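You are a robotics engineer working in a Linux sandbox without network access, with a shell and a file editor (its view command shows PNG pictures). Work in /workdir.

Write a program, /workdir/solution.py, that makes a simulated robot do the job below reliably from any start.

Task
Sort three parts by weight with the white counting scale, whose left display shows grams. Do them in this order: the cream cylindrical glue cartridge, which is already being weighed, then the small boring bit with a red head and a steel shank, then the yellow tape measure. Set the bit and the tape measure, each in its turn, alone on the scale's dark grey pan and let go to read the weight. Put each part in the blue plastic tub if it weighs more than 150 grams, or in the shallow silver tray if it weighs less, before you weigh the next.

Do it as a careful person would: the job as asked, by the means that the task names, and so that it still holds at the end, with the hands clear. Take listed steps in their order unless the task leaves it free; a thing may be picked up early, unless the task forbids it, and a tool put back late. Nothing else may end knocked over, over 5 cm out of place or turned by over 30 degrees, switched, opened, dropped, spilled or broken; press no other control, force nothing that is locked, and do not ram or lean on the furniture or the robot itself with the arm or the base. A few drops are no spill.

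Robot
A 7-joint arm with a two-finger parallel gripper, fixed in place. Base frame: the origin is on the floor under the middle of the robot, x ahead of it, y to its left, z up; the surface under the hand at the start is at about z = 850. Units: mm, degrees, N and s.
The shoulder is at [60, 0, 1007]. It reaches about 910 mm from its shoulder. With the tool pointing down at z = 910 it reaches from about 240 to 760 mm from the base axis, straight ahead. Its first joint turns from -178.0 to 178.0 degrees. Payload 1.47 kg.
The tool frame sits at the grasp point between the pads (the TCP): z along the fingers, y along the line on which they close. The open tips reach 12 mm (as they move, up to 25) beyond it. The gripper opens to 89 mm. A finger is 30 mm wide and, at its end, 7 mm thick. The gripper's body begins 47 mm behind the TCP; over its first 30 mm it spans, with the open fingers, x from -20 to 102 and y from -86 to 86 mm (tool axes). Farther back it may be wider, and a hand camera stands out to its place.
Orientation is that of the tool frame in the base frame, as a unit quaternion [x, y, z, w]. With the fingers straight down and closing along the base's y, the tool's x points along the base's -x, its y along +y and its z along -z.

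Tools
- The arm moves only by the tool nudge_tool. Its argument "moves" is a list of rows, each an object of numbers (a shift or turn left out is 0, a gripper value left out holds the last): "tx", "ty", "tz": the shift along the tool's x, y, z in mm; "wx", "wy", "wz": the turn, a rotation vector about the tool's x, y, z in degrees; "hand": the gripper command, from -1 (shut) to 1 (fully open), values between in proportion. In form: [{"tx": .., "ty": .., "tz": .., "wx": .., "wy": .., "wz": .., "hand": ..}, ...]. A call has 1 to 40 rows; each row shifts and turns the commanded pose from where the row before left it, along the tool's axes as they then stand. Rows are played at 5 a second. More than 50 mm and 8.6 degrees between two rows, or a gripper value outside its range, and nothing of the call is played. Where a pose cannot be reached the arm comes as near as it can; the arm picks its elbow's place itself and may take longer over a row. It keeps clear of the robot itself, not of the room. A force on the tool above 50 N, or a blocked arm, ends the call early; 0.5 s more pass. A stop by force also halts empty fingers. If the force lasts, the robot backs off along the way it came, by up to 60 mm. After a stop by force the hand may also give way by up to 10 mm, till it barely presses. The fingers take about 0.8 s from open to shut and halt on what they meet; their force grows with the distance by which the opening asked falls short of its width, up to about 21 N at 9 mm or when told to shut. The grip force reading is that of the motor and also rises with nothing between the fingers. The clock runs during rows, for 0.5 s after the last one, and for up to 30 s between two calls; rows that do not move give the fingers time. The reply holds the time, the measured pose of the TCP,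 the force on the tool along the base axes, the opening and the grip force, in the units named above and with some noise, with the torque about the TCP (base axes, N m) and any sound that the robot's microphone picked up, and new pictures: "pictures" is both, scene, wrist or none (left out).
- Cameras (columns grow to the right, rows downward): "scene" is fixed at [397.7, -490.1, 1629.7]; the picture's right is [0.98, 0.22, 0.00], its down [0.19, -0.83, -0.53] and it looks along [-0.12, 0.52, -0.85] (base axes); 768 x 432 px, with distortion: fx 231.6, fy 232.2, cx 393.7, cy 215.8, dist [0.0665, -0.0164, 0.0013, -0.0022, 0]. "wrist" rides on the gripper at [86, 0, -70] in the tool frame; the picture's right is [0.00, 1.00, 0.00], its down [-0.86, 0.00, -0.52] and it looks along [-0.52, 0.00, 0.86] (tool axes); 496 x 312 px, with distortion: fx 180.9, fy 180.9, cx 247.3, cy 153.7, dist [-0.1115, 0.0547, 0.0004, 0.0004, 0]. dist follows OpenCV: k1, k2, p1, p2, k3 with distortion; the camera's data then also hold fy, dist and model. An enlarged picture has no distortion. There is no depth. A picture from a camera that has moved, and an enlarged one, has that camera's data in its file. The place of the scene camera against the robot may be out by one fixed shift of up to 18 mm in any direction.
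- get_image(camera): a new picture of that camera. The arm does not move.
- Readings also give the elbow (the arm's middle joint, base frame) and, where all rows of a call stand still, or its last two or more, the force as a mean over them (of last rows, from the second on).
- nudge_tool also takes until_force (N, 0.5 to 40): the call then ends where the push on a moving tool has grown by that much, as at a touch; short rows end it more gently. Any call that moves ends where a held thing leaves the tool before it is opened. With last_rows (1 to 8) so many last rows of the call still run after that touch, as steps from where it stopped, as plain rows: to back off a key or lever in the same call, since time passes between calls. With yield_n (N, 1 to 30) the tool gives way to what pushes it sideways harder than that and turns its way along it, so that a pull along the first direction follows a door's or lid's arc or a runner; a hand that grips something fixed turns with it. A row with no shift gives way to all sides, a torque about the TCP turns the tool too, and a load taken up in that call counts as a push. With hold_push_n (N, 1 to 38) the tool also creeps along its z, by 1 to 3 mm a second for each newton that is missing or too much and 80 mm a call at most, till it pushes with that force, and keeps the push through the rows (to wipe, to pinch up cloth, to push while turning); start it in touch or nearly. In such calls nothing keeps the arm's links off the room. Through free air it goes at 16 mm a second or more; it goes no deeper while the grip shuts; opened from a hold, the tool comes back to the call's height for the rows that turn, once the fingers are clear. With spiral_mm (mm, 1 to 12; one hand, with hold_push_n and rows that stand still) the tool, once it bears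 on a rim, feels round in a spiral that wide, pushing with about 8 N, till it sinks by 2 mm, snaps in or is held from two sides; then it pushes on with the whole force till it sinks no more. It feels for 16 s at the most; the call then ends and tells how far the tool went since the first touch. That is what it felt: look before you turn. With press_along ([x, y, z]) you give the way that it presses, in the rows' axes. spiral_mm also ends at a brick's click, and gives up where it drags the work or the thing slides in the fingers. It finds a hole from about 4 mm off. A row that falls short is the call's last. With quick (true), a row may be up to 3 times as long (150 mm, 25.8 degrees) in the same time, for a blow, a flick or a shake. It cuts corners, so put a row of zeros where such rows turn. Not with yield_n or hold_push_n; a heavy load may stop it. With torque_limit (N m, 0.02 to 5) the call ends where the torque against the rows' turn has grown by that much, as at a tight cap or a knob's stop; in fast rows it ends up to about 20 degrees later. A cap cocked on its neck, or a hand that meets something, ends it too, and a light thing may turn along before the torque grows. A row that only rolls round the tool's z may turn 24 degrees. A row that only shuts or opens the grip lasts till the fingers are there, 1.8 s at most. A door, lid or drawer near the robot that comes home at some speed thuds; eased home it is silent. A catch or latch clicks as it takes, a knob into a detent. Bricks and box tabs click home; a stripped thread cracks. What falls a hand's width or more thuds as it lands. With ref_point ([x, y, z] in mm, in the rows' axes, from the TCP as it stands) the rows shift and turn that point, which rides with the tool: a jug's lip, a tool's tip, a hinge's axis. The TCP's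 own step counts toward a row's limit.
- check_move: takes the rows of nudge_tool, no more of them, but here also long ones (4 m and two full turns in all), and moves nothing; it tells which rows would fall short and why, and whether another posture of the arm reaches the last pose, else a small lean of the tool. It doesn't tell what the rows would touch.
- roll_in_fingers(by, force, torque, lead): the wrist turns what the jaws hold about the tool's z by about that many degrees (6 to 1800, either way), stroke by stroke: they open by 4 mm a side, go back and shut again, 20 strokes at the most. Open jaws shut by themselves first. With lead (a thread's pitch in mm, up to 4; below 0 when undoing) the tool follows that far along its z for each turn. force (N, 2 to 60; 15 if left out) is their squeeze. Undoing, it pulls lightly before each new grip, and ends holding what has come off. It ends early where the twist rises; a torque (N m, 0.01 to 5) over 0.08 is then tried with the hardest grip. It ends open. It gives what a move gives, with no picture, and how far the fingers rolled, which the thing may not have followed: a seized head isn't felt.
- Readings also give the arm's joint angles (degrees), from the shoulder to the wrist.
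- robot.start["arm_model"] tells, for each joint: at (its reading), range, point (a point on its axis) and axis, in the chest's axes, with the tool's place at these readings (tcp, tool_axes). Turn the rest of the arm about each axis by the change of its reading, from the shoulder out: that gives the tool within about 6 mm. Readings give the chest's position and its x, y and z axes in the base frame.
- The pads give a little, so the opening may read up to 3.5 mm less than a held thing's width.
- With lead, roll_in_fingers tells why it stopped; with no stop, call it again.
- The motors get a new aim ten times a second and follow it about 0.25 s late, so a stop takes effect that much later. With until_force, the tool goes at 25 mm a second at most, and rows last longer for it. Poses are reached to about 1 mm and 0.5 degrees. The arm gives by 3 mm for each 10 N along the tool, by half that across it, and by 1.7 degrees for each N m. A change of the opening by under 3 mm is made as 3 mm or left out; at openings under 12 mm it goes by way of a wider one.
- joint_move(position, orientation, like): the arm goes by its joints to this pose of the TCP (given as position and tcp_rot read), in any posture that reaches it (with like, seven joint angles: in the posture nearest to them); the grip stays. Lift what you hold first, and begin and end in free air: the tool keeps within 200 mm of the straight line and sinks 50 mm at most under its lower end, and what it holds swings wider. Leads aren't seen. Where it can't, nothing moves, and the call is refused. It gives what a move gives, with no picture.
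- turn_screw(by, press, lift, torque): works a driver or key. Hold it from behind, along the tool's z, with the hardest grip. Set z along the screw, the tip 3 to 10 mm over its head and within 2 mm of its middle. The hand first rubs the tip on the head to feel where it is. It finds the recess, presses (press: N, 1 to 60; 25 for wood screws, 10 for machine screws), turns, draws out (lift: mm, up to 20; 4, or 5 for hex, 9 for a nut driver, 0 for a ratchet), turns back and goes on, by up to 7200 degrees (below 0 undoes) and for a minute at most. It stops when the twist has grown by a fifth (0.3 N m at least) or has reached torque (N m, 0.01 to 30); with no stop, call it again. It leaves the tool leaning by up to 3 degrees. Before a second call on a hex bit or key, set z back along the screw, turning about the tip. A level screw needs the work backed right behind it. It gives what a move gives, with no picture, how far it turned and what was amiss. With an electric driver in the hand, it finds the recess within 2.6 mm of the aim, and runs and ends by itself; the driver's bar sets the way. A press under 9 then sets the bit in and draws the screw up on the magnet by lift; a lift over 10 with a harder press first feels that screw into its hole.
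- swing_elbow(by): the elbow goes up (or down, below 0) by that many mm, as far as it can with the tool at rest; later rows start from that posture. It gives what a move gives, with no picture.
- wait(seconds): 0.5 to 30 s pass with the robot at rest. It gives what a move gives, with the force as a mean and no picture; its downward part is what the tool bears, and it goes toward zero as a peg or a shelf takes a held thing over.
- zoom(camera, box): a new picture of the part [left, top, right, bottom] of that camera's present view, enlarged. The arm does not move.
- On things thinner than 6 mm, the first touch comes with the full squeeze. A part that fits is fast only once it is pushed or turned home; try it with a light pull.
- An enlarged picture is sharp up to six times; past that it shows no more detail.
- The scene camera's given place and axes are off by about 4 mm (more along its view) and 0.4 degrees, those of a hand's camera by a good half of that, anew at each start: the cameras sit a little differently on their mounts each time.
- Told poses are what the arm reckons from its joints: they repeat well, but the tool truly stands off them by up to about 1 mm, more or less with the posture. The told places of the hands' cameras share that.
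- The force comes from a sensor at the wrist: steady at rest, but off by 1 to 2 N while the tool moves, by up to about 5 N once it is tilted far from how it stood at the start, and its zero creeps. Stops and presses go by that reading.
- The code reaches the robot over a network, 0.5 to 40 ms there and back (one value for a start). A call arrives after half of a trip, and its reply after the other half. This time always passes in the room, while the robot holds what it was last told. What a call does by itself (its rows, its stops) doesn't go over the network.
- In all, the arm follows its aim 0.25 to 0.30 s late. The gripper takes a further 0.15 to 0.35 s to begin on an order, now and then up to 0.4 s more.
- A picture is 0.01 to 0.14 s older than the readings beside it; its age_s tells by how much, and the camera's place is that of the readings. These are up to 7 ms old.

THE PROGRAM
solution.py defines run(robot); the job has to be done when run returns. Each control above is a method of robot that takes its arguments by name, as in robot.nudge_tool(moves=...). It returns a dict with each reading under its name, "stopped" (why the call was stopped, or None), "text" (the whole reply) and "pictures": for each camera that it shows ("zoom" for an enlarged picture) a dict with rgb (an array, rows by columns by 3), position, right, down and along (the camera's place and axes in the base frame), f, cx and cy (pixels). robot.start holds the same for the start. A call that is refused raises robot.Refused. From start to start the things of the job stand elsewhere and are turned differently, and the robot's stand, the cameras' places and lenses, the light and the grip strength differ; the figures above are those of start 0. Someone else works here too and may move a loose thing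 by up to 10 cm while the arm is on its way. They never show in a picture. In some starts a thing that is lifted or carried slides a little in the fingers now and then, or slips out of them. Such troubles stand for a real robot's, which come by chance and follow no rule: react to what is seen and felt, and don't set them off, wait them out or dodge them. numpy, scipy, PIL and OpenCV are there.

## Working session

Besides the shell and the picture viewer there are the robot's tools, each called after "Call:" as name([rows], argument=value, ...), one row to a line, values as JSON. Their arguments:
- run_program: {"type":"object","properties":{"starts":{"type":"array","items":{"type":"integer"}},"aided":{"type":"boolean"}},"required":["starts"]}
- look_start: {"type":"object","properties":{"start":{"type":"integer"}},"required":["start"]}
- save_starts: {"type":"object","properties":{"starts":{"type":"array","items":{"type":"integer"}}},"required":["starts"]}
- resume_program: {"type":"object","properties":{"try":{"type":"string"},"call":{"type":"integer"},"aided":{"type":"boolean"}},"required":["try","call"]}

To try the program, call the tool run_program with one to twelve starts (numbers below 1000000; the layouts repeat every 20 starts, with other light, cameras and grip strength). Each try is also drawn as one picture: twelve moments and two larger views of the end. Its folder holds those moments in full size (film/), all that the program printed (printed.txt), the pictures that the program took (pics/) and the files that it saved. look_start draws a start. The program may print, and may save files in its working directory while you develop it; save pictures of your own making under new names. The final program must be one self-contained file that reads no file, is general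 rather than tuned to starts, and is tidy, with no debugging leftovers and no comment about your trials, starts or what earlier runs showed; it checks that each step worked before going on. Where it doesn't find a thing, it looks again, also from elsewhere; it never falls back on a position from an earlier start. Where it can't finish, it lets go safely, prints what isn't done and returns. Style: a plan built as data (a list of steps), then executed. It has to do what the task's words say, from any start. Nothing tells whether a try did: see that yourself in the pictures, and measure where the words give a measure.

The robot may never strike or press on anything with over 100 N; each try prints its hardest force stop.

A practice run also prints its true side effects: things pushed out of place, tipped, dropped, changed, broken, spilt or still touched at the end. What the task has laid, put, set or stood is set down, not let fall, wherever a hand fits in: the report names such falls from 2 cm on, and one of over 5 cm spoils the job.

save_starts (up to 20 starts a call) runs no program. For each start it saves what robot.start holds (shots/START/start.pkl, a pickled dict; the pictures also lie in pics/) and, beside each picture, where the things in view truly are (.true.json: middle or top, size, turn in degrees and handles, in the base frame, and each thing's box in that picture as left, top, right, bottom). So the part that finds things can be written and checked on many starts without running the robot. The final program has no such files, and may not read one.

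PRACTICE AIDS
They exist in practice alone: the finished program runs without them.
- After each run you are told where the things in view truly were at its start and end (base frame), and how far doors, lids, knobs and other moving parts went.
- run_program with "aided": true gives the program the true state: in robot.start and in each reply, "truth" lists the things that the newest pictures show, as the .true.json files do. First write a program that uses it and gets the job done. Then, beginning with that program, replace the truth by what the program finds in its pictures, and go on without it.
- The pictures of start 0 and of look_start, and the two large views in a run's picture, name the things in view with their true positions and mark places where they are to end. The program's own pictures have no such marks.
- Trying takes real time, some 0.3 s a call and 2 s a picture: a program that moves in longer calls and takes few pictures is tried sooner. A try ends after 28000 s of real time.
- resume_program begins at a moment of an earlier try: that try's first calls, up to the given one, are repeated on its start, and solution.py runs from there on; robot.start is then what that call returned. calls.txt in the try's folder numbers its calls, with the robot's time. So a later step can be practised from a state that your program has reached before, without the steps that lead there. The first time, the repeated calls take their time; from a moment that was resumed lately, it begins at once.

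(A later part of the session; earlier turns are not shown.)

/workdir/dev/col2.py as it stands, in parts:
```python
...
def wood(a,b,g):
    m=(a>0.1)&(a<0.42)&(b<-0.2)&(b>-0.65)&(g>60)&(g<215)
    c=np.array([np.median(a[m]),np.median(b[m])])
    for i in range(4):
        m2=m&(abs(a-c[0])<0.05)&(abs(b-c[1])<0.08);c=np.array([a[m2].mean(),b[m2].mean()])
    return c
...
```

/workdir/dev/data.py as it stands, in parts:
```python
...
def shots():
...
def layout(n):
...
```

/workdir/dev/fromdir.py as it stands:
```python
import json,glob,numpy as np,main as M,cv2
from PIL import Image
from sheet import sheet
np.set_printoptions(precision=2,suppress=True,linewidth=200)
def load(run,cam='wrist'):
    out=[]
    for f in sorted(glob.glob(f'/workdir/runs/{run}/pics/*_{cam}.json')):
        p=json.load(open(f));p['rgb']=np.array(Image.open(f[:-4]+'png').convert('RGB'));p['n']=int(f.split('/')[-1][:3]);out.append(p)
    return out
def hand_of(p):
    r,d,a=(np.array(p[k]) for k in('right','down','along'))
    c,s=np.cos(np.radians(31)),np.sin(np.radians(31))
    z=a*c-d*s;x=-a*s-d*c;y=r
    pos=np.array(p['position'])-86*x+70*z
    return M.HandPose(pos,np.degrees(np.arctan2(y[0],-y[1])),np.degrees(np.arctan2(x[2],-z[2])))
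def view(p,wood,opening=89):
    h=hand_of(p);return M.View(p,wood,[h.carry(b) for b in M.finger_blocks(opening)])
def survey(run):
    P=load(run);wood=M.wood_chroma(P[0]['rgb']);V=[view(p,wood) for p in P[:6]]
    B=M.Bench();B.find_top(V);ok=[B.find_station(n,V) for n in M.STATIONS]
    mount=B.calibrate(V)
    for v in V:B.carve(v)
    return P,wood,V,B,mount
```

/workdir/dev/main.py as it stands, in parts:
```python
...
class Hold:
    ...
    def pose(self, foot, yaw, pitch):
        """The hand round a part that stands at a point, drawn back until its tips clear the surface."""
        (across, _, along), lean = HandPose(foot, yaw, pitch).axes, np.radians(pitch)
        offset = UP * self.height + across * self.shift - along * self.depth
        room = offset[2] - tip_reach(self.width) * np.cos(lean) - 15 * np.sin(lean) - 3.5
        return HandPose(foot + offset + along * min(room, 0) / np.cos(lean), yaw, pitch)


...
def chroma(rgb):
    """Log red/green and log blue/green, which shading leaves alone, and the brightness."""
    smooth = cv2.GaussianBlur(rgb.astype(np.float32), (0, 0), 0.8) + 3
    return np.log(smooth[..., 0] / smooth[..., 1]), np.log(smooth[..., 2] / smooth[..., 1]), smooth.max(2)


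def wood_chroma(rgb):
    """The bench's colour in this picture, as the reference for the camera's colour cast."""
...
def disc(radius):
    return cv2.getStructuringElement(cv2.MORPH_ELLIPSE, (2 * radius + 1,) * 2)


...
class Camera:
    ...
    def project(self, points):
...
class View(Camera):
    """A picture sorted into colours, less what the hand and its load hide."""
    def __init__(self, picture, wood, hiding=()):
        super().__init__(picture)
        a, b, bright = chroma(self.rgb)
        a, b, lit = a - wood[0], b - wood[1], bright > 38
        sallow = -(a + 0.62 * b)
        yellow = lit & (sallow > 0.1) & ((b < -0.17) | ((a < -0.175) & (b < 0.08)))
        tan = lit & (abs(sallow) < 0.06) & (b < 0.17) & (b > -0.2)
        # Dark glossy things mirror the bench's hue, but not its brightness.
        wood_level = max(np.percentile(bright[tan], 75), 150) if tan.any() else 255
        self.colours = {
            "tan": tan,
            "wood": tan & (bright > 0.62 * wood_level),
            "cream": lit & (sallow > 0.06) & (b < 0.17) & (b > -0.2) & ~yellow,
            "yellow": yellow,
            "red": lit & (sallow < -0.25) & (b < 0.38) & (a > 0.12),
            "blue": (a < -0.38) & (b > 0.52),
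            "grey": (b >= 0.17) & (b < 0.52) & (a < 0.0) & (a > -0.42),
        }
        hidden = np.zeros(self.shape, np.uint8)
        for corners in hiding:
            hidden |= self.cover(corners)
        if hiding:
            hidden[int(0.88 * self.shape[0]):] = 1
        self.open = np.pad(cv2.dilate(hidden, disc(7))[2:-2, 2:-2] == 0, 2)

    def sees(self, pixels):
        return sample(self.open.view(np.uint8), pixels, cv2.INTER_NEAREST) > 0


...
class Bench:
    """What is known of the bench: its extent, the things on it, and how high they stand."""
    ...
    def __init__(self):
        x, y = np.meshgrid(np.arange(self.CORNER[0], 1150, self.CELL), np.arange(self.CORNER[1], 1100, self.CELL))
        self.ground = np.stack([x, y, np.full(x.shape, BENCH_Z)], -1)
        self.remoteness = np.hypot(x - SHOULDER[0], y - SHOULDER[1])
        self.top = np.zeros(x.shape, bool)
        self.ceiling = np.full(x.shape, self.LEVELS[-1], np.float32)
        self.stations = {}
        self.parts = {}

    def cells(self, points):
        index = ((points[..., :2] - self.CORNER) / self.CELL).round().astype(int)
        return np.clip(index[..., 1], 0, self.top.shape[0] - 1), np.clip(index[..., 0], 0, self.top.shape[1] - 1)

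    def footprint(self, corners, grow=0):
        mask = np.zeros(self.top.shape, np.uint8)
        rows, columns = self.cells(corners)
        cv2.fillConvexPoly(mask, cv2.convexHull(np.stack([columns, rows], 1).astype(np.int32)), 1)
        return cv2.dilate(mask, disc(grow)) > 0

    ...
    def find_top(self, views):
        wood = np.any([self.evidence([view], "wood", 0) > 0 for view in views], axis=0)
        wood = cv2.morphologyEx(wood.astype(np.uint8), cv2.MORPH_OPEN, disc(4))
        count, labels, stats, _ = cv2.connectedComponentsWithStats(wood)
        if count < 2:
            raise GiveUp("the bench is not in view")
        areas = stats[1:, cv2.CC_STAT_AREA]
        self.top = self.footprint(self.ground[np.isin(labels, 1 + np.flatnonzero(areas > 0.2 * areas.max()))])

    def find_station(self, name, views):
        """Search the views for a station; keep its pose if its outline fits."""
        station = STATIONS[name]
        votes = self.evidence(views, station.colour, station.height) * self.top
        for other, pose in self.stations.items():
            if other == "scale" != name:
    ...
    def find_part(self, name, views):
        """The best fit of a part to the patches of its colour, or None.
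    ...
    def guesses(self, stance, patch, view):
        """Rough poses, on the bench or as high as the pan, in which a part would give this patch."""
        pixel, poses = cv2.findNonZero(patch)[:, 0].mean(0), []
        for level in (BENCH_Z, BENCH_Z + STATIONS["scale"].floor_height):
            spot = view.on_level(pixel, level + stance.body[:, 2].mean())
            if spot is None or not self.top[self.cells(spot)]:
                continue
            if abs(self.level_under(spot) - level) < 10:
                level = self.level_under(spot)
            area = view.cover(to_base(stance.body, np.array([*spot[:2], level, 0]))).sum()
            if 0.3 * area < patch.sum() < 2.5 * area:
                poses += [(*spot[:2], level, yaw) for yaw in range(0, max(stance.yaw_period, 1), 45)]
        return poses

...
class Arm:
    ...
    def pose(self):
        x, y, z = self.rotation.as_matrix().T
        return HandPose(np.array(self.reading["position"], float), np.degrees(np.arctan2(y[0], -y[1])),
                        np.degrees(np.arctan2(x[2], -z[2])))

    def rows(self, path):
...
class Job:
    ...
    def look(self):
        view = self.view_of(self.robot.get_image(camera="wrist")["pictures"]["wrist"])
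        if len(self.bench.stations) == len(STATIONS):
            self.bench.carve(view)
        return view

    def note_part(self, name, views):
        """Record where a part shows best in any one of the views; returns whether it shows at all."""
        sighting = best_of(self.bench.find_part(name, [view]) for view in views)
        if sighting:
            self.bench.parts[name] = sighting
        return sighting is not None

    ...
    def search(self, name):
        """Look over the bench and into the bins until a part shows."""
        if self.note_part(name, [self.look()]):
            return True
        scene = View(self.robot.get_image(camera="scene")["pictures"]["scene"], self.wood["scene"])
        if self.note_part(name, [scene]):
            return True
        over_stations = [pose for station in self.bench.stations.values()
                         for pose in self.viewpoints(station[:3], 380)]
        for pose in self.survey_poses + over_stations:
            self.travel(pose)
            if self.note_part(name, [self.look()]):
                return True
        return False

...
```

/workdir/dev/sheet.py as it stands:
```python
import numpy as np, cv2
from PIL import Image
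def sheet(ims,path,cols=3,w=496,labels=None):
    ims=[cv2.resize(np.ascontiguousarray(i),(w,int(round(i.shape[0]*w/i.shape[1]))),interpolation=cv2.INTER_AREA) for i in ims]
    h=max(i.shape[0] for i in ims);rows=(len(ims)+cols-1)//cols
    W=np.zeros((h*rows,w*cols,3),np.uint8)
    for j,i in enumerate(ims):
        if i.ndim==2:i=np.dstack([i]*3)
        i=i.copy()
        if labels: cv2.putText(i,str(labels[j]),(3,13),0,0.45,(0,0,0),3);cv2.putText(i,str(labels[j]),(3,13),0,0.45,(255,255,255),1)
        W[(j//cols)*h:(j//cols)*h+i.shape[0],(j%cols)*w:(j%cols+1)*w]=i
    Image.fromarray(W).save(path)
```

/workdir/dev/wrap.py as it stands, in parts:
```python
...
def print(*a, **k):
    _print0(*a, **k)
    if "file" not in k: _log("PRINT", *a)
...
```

Call:
save_starts(starts=[1080,1081,1082,1083,1084,1085,1086,1087,1088,1089,1090,1091,1092,1093,1094,1095,1096,1097,1098,1099])

```text
shots/1080: start.pkl, pics/000_scene.true.json, pics/000_wrist.true.json
shots/1081: start.pkl, pics/000_scene.true.json, pics/000_wrist.true.json
shots/1082: start.pkl, pics/000_scene.true.json, pics/000_wrist.true.json
shots/1083: start.pkl, pics/000_scene.true.json, pics/000_wrist.true.json
shots/1084: start.pkl, pics/000_scene.true.json, pics/000_wrist.true.json
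shots/1085: start.pkl, pics/000_scene.true.json, pics/000_wrist.true.json
shots/1086: start.pkl, pics/000_scene.true.json, pics/000_wrist.true.json
shots/1087: start.pkl, pics/000_scene.true.json, pics/000_wrist.true.json
shots/1088: start.pkl, pics/000_scene.true.json, pics/000_wrist.true.json
shots/1089: start.pkl, pics/000_scene.true.json, pics/000_wrist.true.json
shots/1090: start.pkl, pics/000_scene.true.json, pics/000_wrist.true.json
shots/1091: start.pkl, pics/000_scene.true.json, pics/000_wrist.true.json
shots/1092: start.pkl, pics/000_scene.true.json, pics/000_wrist.true.json
shots/1093: start.pkl, pics/000_scene.true.json, pics/000_wrist.true.json
shots/1094: start.pkl, pics/000_scene.true.json, pics/000_wrist.true.json
shots/1095: start.pkl, pics/000_scene.true.json, pics/000_wrist.true.json
shots/1096: start.pkl, pics/000_scene.true.json, pics/000_wrist.true.json
shots/1097: start.pkl, pics/000_scene.true.json, pics/000_wrist.true.json
shots/1098: start.pkl, pics/000_scene.true.json, pics/000_wrist.true.json
shots/1099: start.pkl, pics/000_scene.true.json, pics/000_wrist.true.json
```

Call:
save_starts(starts=[1100,1101,1102,1103,1104,1105,1106,1107,1108,1109,1110,1111,1112,1113,1114,1115,1116,1117,1118,1119])

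```text
shots/1100: start.pkl, pics/000_scene.true.json, pics/000_wrist.true.json
shots/1101: start.pkl, pics/000_scene.true.json, pics/000_wrist.true.json
shots/1102: start.pkl, pics/000_scene.true.json, pics/000_wrist.true.json
shots/1103: start.pkl, pics/000_scene.true.json, pics/000_wrist.true.json
shots/1104: start.pkl, pics/000_scene.true.json, pics/000_wrist.true.json
shots/1105: start.pkl, pics/000_scene.true.json, pics/000_wrist.true.json
shots/1106: start.pkl, pics/000_scene.true.json, pics/000_wrist.true.json
shots/1107: start.pkl, pics/000_scene.true.json, pics/000_wrist.true.json
shots/1108: start.pkl, pics/000_scene.true.json, pics/000_wrist.true.json
shots/1109: start.pkl, pics/000_scene.true.json, pics/000_wrist.true.json
shots/1110: start.pkl, pics/000_scene.true.json, pics/000_wrist.true.json
shots/1111: start.pkl, pics/000_scene.true.json, pics/000_wrist.true.json
shots/1112: start.pkl, pics/000_scene.true.json, pics/000_wrist.true.json
shots/1113: start.pkl, pics/000_scene.true.json, pics/000_wrist.true.json
shots/1114: start.pkl, pics/000_scene.true.json, pics/000_wrist.true.json
shots/1115: start.pkl, pics/000_scene.true.json, pics/000_wrist.true.json
shots/1116: start.pkl, pics/000_scene.true.json, pics/000_wrist.true.json
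shots/1117: start.pkl, pics/000_scene.true.json, pics/000_wrist.true.json
shots/1118: start.pkl, pics/000_scene.true.json, pics/000_wrist.true.json
shots/1119: start.pkl, pics/000_scene.true.json, pics/000_wrist.true.json
```

```bash
cd /workdir/dev; cat > light.py <<'E'
from fromdir import *
from data import shots,layout
import sys
S=shots();rows=[]
for i,s in S.items():
    p=s['pictures']['wrist'];w=M.wood_chroma(p['rgb']);v=view(p,w,s['grip_width'])
    c=v.colours;a,b,br=M.chroma(v.rgb)
    clip=((br>251)&(b<-0.2)&(a>0.03)&v.open).sum()/max((c['tan']&v.open).sum(),1)
    rows.append((i,np.median(br[c['tan']]),clip,w[0],w[1],(c['cream']&v.open).sum(),cv2.Laplacian(v.rgb[...,1],cv2.CV_32F).std()))
a=np.array(rows);np.save('/tmp/light.npy',a)
print(len(a));print(np.percentile(a[:,1:],[0,2,10,50,90,98,100],axis=0))
for k,n in((1,'dark'),(2,'clip'),(3,'a'),(4,'b'),(5,'cream'),(6,'sharp')):
    o=np.argsort(a[:,k]);print(n,[(int(a[j,0]),round(a[j,k],2)) for j in o[:5]],[(int(a[j,0]),round(a[j,k],2)) for j in o[-8:]])
E
python3 light.py | sed 's/np.float64//g'
```

```text
141
[[  116.47     0.       0.11    -0.48   104.       5.74]
 [  156.13     0.       0.16    -0.44   338.6      6.61]
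 [  166.22     0.       0.19    -0.42   738.       7.62]
 [  187.5      0.       0.22    -0.36  1462.      11.39]
 [  210.65     0.18     0.26    -0.31  2034.      17.62]
 [  226.23     0.43     0.29    -0.29  9101.6     21.12]
 [  237.18     0.6      0.31    -0.27 10698.      23.8 ]]
dark [(1075, (116.47)), (1000, (150.02)), (1011, (153.38)), (1062, (156.82)), (1, (159.86))] [(1119, (218.01)), (1078, (218.39)), (1080, (218.7)), (1088, (224.76)), (1112, (225.67)), (1038, (228.49)), (431, (235.16)), (1107, (237.18))]
clip [(0, (0.0)), (1, (0.0)), (2, (0.0)), (3, (0.0)), (7, (0.0))] [(1119, (0.36)), (1087, (0.36)), (1102, (0.39)), (1038, (0.4)), (1112, (0.42)), (1036, (0.44)), (1107, (0.49)), (431, (0.6))]
a [(1071, (0.11)), (1063, (0.15)), (1091, (0.15)), (1047, (0.16)), (1010, (0.16))] [(1036, (0.28)), (12, (0.28)), (1078, (0.29)), (1112, (0.29)), (1103, (0.29)), (1012, (0.3)), (1021, (0.3)), (1045, (0.31))]
b [(1103, (-0.48)), (1045, (-0.45)), (1012, (-0.45)), (1036, (-0.44)), (1002, (-0.43))] [(1030, (-0.3)), (1042, (-0.29)), (1040, (-0.29)), (1109, (-0.29)), (1083, (-0.29)), (1015, (-0.28)), (1091, (-0.28)), (1063, (-0.27))]
cream [(1033, (104.0)), (1093, (175.0)), (1022, (197.0)), (1082, (374.0)), (1013, (377.0))] [(1102, (7104.0)), (1038, (7543.0)), (1119, (8316.0)), (1092, (8373.0)), (1112, (8856.0)), (431, (10084.0)), (1107, (10259.0)), (1036, (10698.0))]
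sharp [(1058, (5.74)), (1108, (5.89)), (1035, (5.99)), (1007, (6.77)), (1091, (6.81))] [(1087, (19.31)), (19, (19.36)), (1036, (20.09)), (1009, (20.85)), (1073, (21.11)), (6, (21.16)), (1113, (21.21)), (1038, (23.8))]
```

```bash
cd /workdir/dev; python3 - <<'E'
from fromdir import *
from data import shots
S=shots();ims=[];lab=[]
for i in (1107,1036,1112,1075,1071,1033):
    s=S[i];p=s['pictures']['wrist'];w=M.wood_chroma(p['rgb']);v=view(p,w,s['grip_width'])
    im=v.rgb.copy()
    for k,c in dict(wood=(0,140,0),cream=(255,255,255),yellow=(255,200,0),red=(255,0,255),blue=(0,0,255),grey=(70,70,70)).items():im[v.colours[k]]=c
    ims+=[v.rgb,im];lab+=[i,'']
sheet(ims,'/tmp/a.png',4,400,lab)
E
```

```text
(no output)
```

View /tmp/a.png

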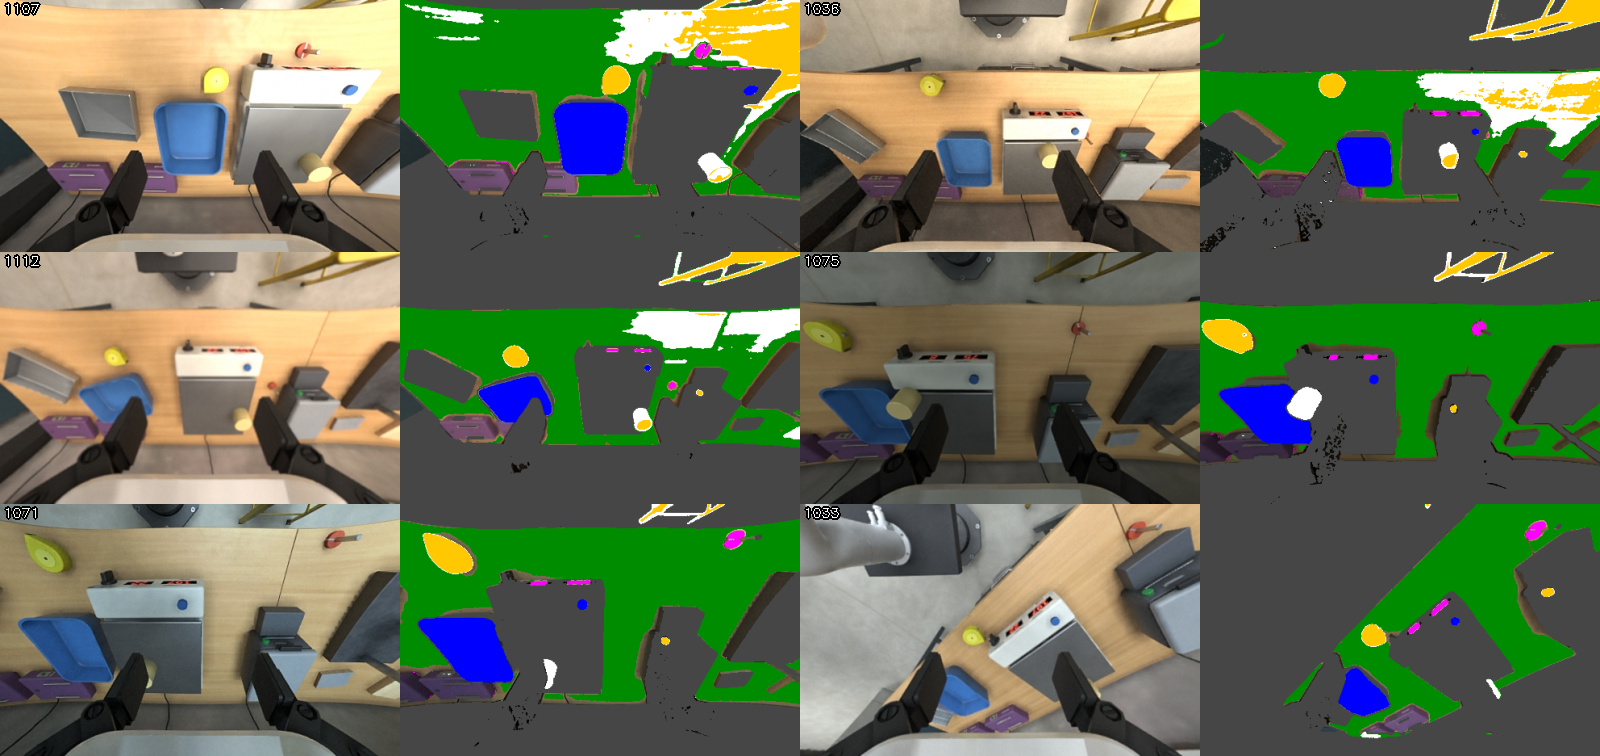

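```bash
cd /workdir/dev; cp main.py main_v5.py; python3 - <<'E'
s=open('main.py').read()
def rep(a,b,n=1):
    global s
    assert s.count(a)==n,(a,s.count(a))
    s=s.replace(a,b)
rep('''        yellow = lit & (sallow > 0.1) & ((b < -0.17) | ((a < -0.175) & (b < 0.08)))
        tan = lit & (abs(sallow) < 0.06) & (b < 0.17) & (b > -0.2)
''','''        warm = lit & (b < 0.17) & (b > -0.2)
        # Overexposure clips red first, so wood pales to cream; such glare is wood if it runs into wood.
        glare = warm & (bright > 247) & (sallow > -0.06)
        _, labels = cv2.connectedComponents(glare.view(np.uint8))
        seeds = cv2.erode((glare & (a > -0.07)).view(np.uint8), disc(1)) > 0
        tan = (warm & (abs(sallow) < 0.06)) | np.isin(labels, np.unique(labels[seeds]))
        yellow = lit & ~glare & (sallow > 0.1) & ((b < -0.17) | ((a < -0.175) & (b < 0.08)))
''')
rep('''"cream": lit & (sallow > 0.06) & (b < 0.17) & (b > -0.2) & ~yellow,''','''"cream": warm & (sallow > 0.06) & ~yellow & ~tan,''')
rep('''        self.top = np.zeros(x.shape, bool)
''','''        self.top = np.zeros(x.shape, bool)
        self.search_area = self.top
''')
rep('''        self.top = self.footprint(self.ground[np.isin(labels, 1 + np.flatnonzero(areas > 0.2 * areas.max()))])
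''','''        self.top = self.footprint(self.ground[np.isin(labels, 1 + np.flatnonzero(areas > 0.2 * areas.max()))])
        self.search_area = self.top

    def widen_search(self):
        """Allow for parts that lie beyond what was recognised as the bench."""
        self.search_area = cv2.dilate(self.search_area.view(np.uint8), disc(15)) > 0
''')
rep('''            if spot is None or not self.top[self.cells(spot)]:''','''            if spot is None or not self.search_area[self.cells(spot)]:''')
rep('''            if self.note_part(name, [self.look()]):
                return True
        return False
''','''            if self.note_part(name, [self.look()]):
                return True
        self.bench.widen_search()
        return False
''')
open('main.py','w').write(s)
E
python3 - <<'E'
from fromdir import *
from data import shots
S=shots();ims=[];lab=[]
for i in (1107,1036,1112,431,1038,1102,1119,1092):
    s=S[i];p=s['pictures']['wrist'];w=M.wood_chroma(p['rgb']);v=view(p,w,s['grip_width'])
    im=v.rgb.copy()
    for k,c in dict(wood=(0,140,0),cream=(255,255,255),yellow=(255,200,0),red=(255,0,255),blue=(0,0,255),grey=(70,70,70)).items():im[v.colours[k]]=c
    ims+=[im];lab+=[i]
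sheet(ims,'/tmp/a.png',4,400,lab)
E
cat > evalshots.py <<'E'
import sys,importlib,fromdir
from fromdir import *
from data import shots,layout
M=importlib.import_module(sys.argv[1]);fromdir.M=M
S=shots();res={}
for i,s in S.items():
    L=layout(i);p=s['pictures']['wrist'];w=M.wood_chroma(p['rgb']);v=view(p,w,s['grip_width'])
    sc=s['pictures']['scene']
    B=M.Bench();B.find_top([v,M.View(sc,M.wood_chroma(sc['rgb']))])
    B.stations={'scale':L['scale'],**{k:np.array([*L[k][:2],850,L[k][3]]) for k in('tub','tray')}}
    for n,k in (('glue cartridge','cartridge'),('boring bit','bit'),('tape measure','tape')):
        t=L[k];px=v.project(t[:3]+np.array([(x,y,0) for x in(-25,25) for y in(-25,25)]))
        f=B.find_part(n,[v]);vis=bool(v.sees(px).all())
        res[i,k]=(vis,None if f is None else (round(float(np.linalg.norm(f.pose[:2]-t[:2]))),round(float(f.match),2)),bool(B.top[B.cells(t[:3])]))
for k in('cartridge','bit','tape'):
    r={i:x for (i,kk),x in res.items() if kk==k}
    print(k,'visible',sum(x[0] for x in r.values()),'missed',[(i,x[2]) for i,x in r.items() if x[0] and x[1] is None],'wrong',[(i,x[0],x[1]) for i,x in r.items() if x[1] and x[1][0]>15],'offtop',[i for i,x in r.items() if not x[2]])
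E
(python3 evalshots.py main_v5 > /tmp/e5.txt &  python3 evalshots.py main > /tmp/e6.txt; wait); cat /tmp/e5.txt; echo; cat /tmp/e6.txt
```

```text
cartridge visible 70 missed [(1008, False), (1050, False), (1107, False), (1108, False), (1113, True)] wrong [(8, False, (128, 0.78)), (13, False, (114, 0.58)), (1104, False, (181, 0.59))] offtop [1008, 1050, 1107, 1108]
bit visible 109 missed [(16, True), (1016, True), (1036, True), (1056, True), (1057, True), (1084, True), (1097, True)] wrong [(1003, False, (933, 0.76)), (1077, False, (883, 0.65)), (1104, True, (816, 0.68)), (1113, False, (836, 0.7))] offtop [1050]
tape visible 137 missed [] wrong [] offtop []

cartridge visible 70 missed [(1008, False), (1050, False), (1107, False), (1108, False), (1113, True)] wrong [(8, False, (128, 0.78)), (13, False, (114, 0.58)), (1104, False, (181, 0.59))] offtop [1008, 1050, 1107, 1108]
bit visible 109 missed [(16, True), (1016, True), (1036, True), (1056, True), (1057, True), (1084, True), (1097, True)] wrong [(1003, False, (933, 0.76)), (1077, False, (883, 0.65)), (1104, True, (816, 0.68)), (1113, False, (836, 0.7))] offtop [1050]
tape visible 137 missed [] wrong [] offtop []
```

View /tmp/a.png

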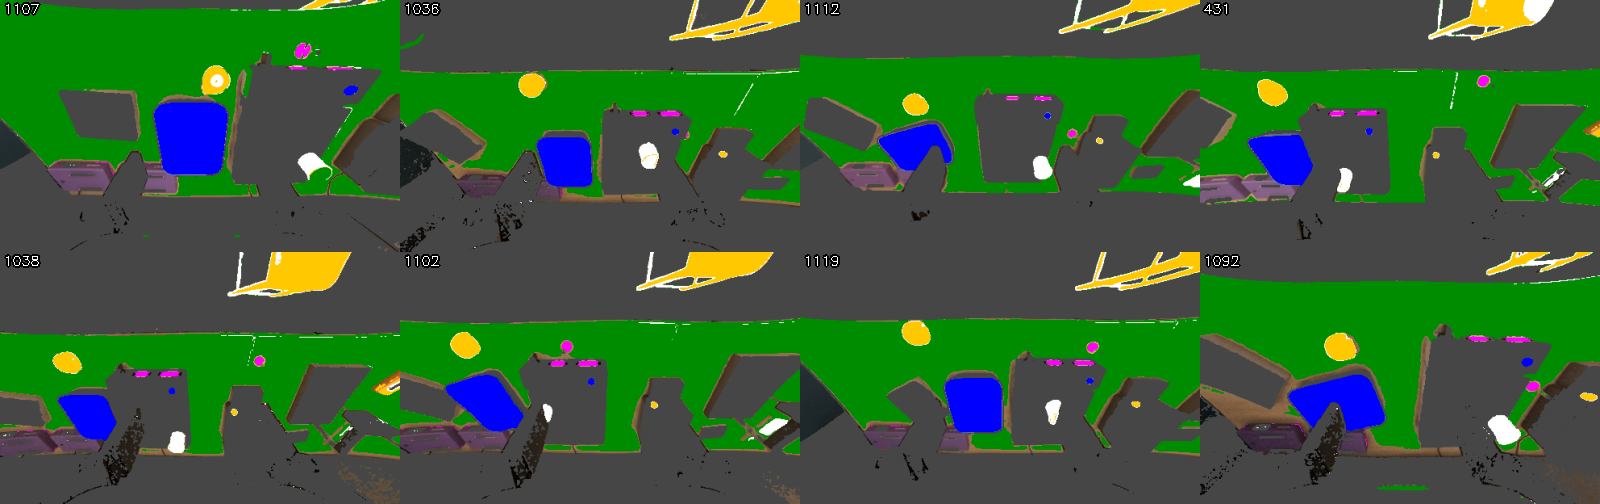

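```bash
cd /workdir; ls; ls dev; awk 'length>120{print FILENAME": "FNR": "length}' dev/main.py; wc -l dev/main.py; md5sum solution.py dev/main.py dev/main_v5.py; diff dev/main_v5.py dev/main.py
```

```text
dev
pics
runs
shots
solution.py
start0
after.py
col.py
col2.py
data.py
drop.py
drop2.py
evalshots.py
flip.py
fromdir.py
geo.py
glyphs.py
glyphs.txt
kin.py
lg.sh
light.py
main.py
main_v1.py
main_v2.py
main_v3.py
main_v4.py
main_v5.py
mk.sh
probe_base.py
probe_hand.py
replay.py
sheet.py
summ.py
t_a.py
t_cal.py
t_cal2.py
t_dbg.py
t_dbg2.py
t_ocr.py
t_per.py
t_st.py
wrap.py
dev/main.py: 531: 129
dev/main.py: 532: 129
dev/main.py: 533: 129
dev/main.py: 534: 129
dev/main.py: 535: 129
dev/main.py: 536: 129
dev/main.py: 537: 129
dev/main.py: 538: 129
dev/main.py: 539: 129
dev/main.py: 540: 129
dev/main.py: 541: 129
dev/main.py: 542: 129
dev/main.py: 543: 129
dev/main.py: 544: 129
dev/main.py: 545: 129
dev/main.py: 546: 129
dev/main.py: 547: 129
dev/main.py: 548: 129
dev/main.py: 549: 129
dev/main.py: 550: 129
1487 dev/main.py
e0d54339489a994eb35e857ab623d238  solution.py
30e0c77e9fa0927c44a6d062a1549fa1  dev/main.py
e0d54339489a994eb35e857ab623d238  dev/main_v5.py
465,466c465,471
<         yellow = lit & (sallow > 0.1) & ((b < -0.17) | ((a < -0.175) & (b < 0.08)))
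<         tan = lit & (abs(sallow) < 0.06) & (b < 0.17) & (b > -0.2)
---
>         warm = lit & (b < 0.17) & (b > -0.2)
>         # Overexposure clips red first, so wood pales to cream; such glare is wood if it runs into wood.
>         glare = warm & (bright > 247) & (sallow > -0.06)
>         _, labels = cv2.connectedComponents(glare.view(np.uint8))
>         seeds = cv2.erode((glare & (a > -0.07)).view(np.uint8), disc(1)) > 0
>         tan = (warm & (abs(sallow) < 0.06)) | np.isin(labels, np.unique(labels[seeds]))
>         yellow = lit & ~glare & (sallow > 0.1) & ((b < -0.17) | ((a < -0.175) & (b < 0.08)))
472c477
<             "cream": lit & (sallow > 0.06) & (b < 0.17) & (b > -0.2) & ~yellow,
---
>             "cream": warm & (sallow > 0.06) & ~yellow & ~tan,
616a622
>         self.search_area = self.top
648a655,659
>         self.search_area = self.top
> 
>     def widen_search(self):
>         """Allow for parts that lie beyond what was recognised as the bench."""
>         self.search_area = cv2.dilate(self.search_area.view(np.uint8), disc(15)) > 0
789c800
<             if spot is None or not self.top[self.cells(spot)]:
---
>             if spot is None or not self.search_area[self.cells(spot)]:
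1185a1197
>         self.bench.widen_search()
```

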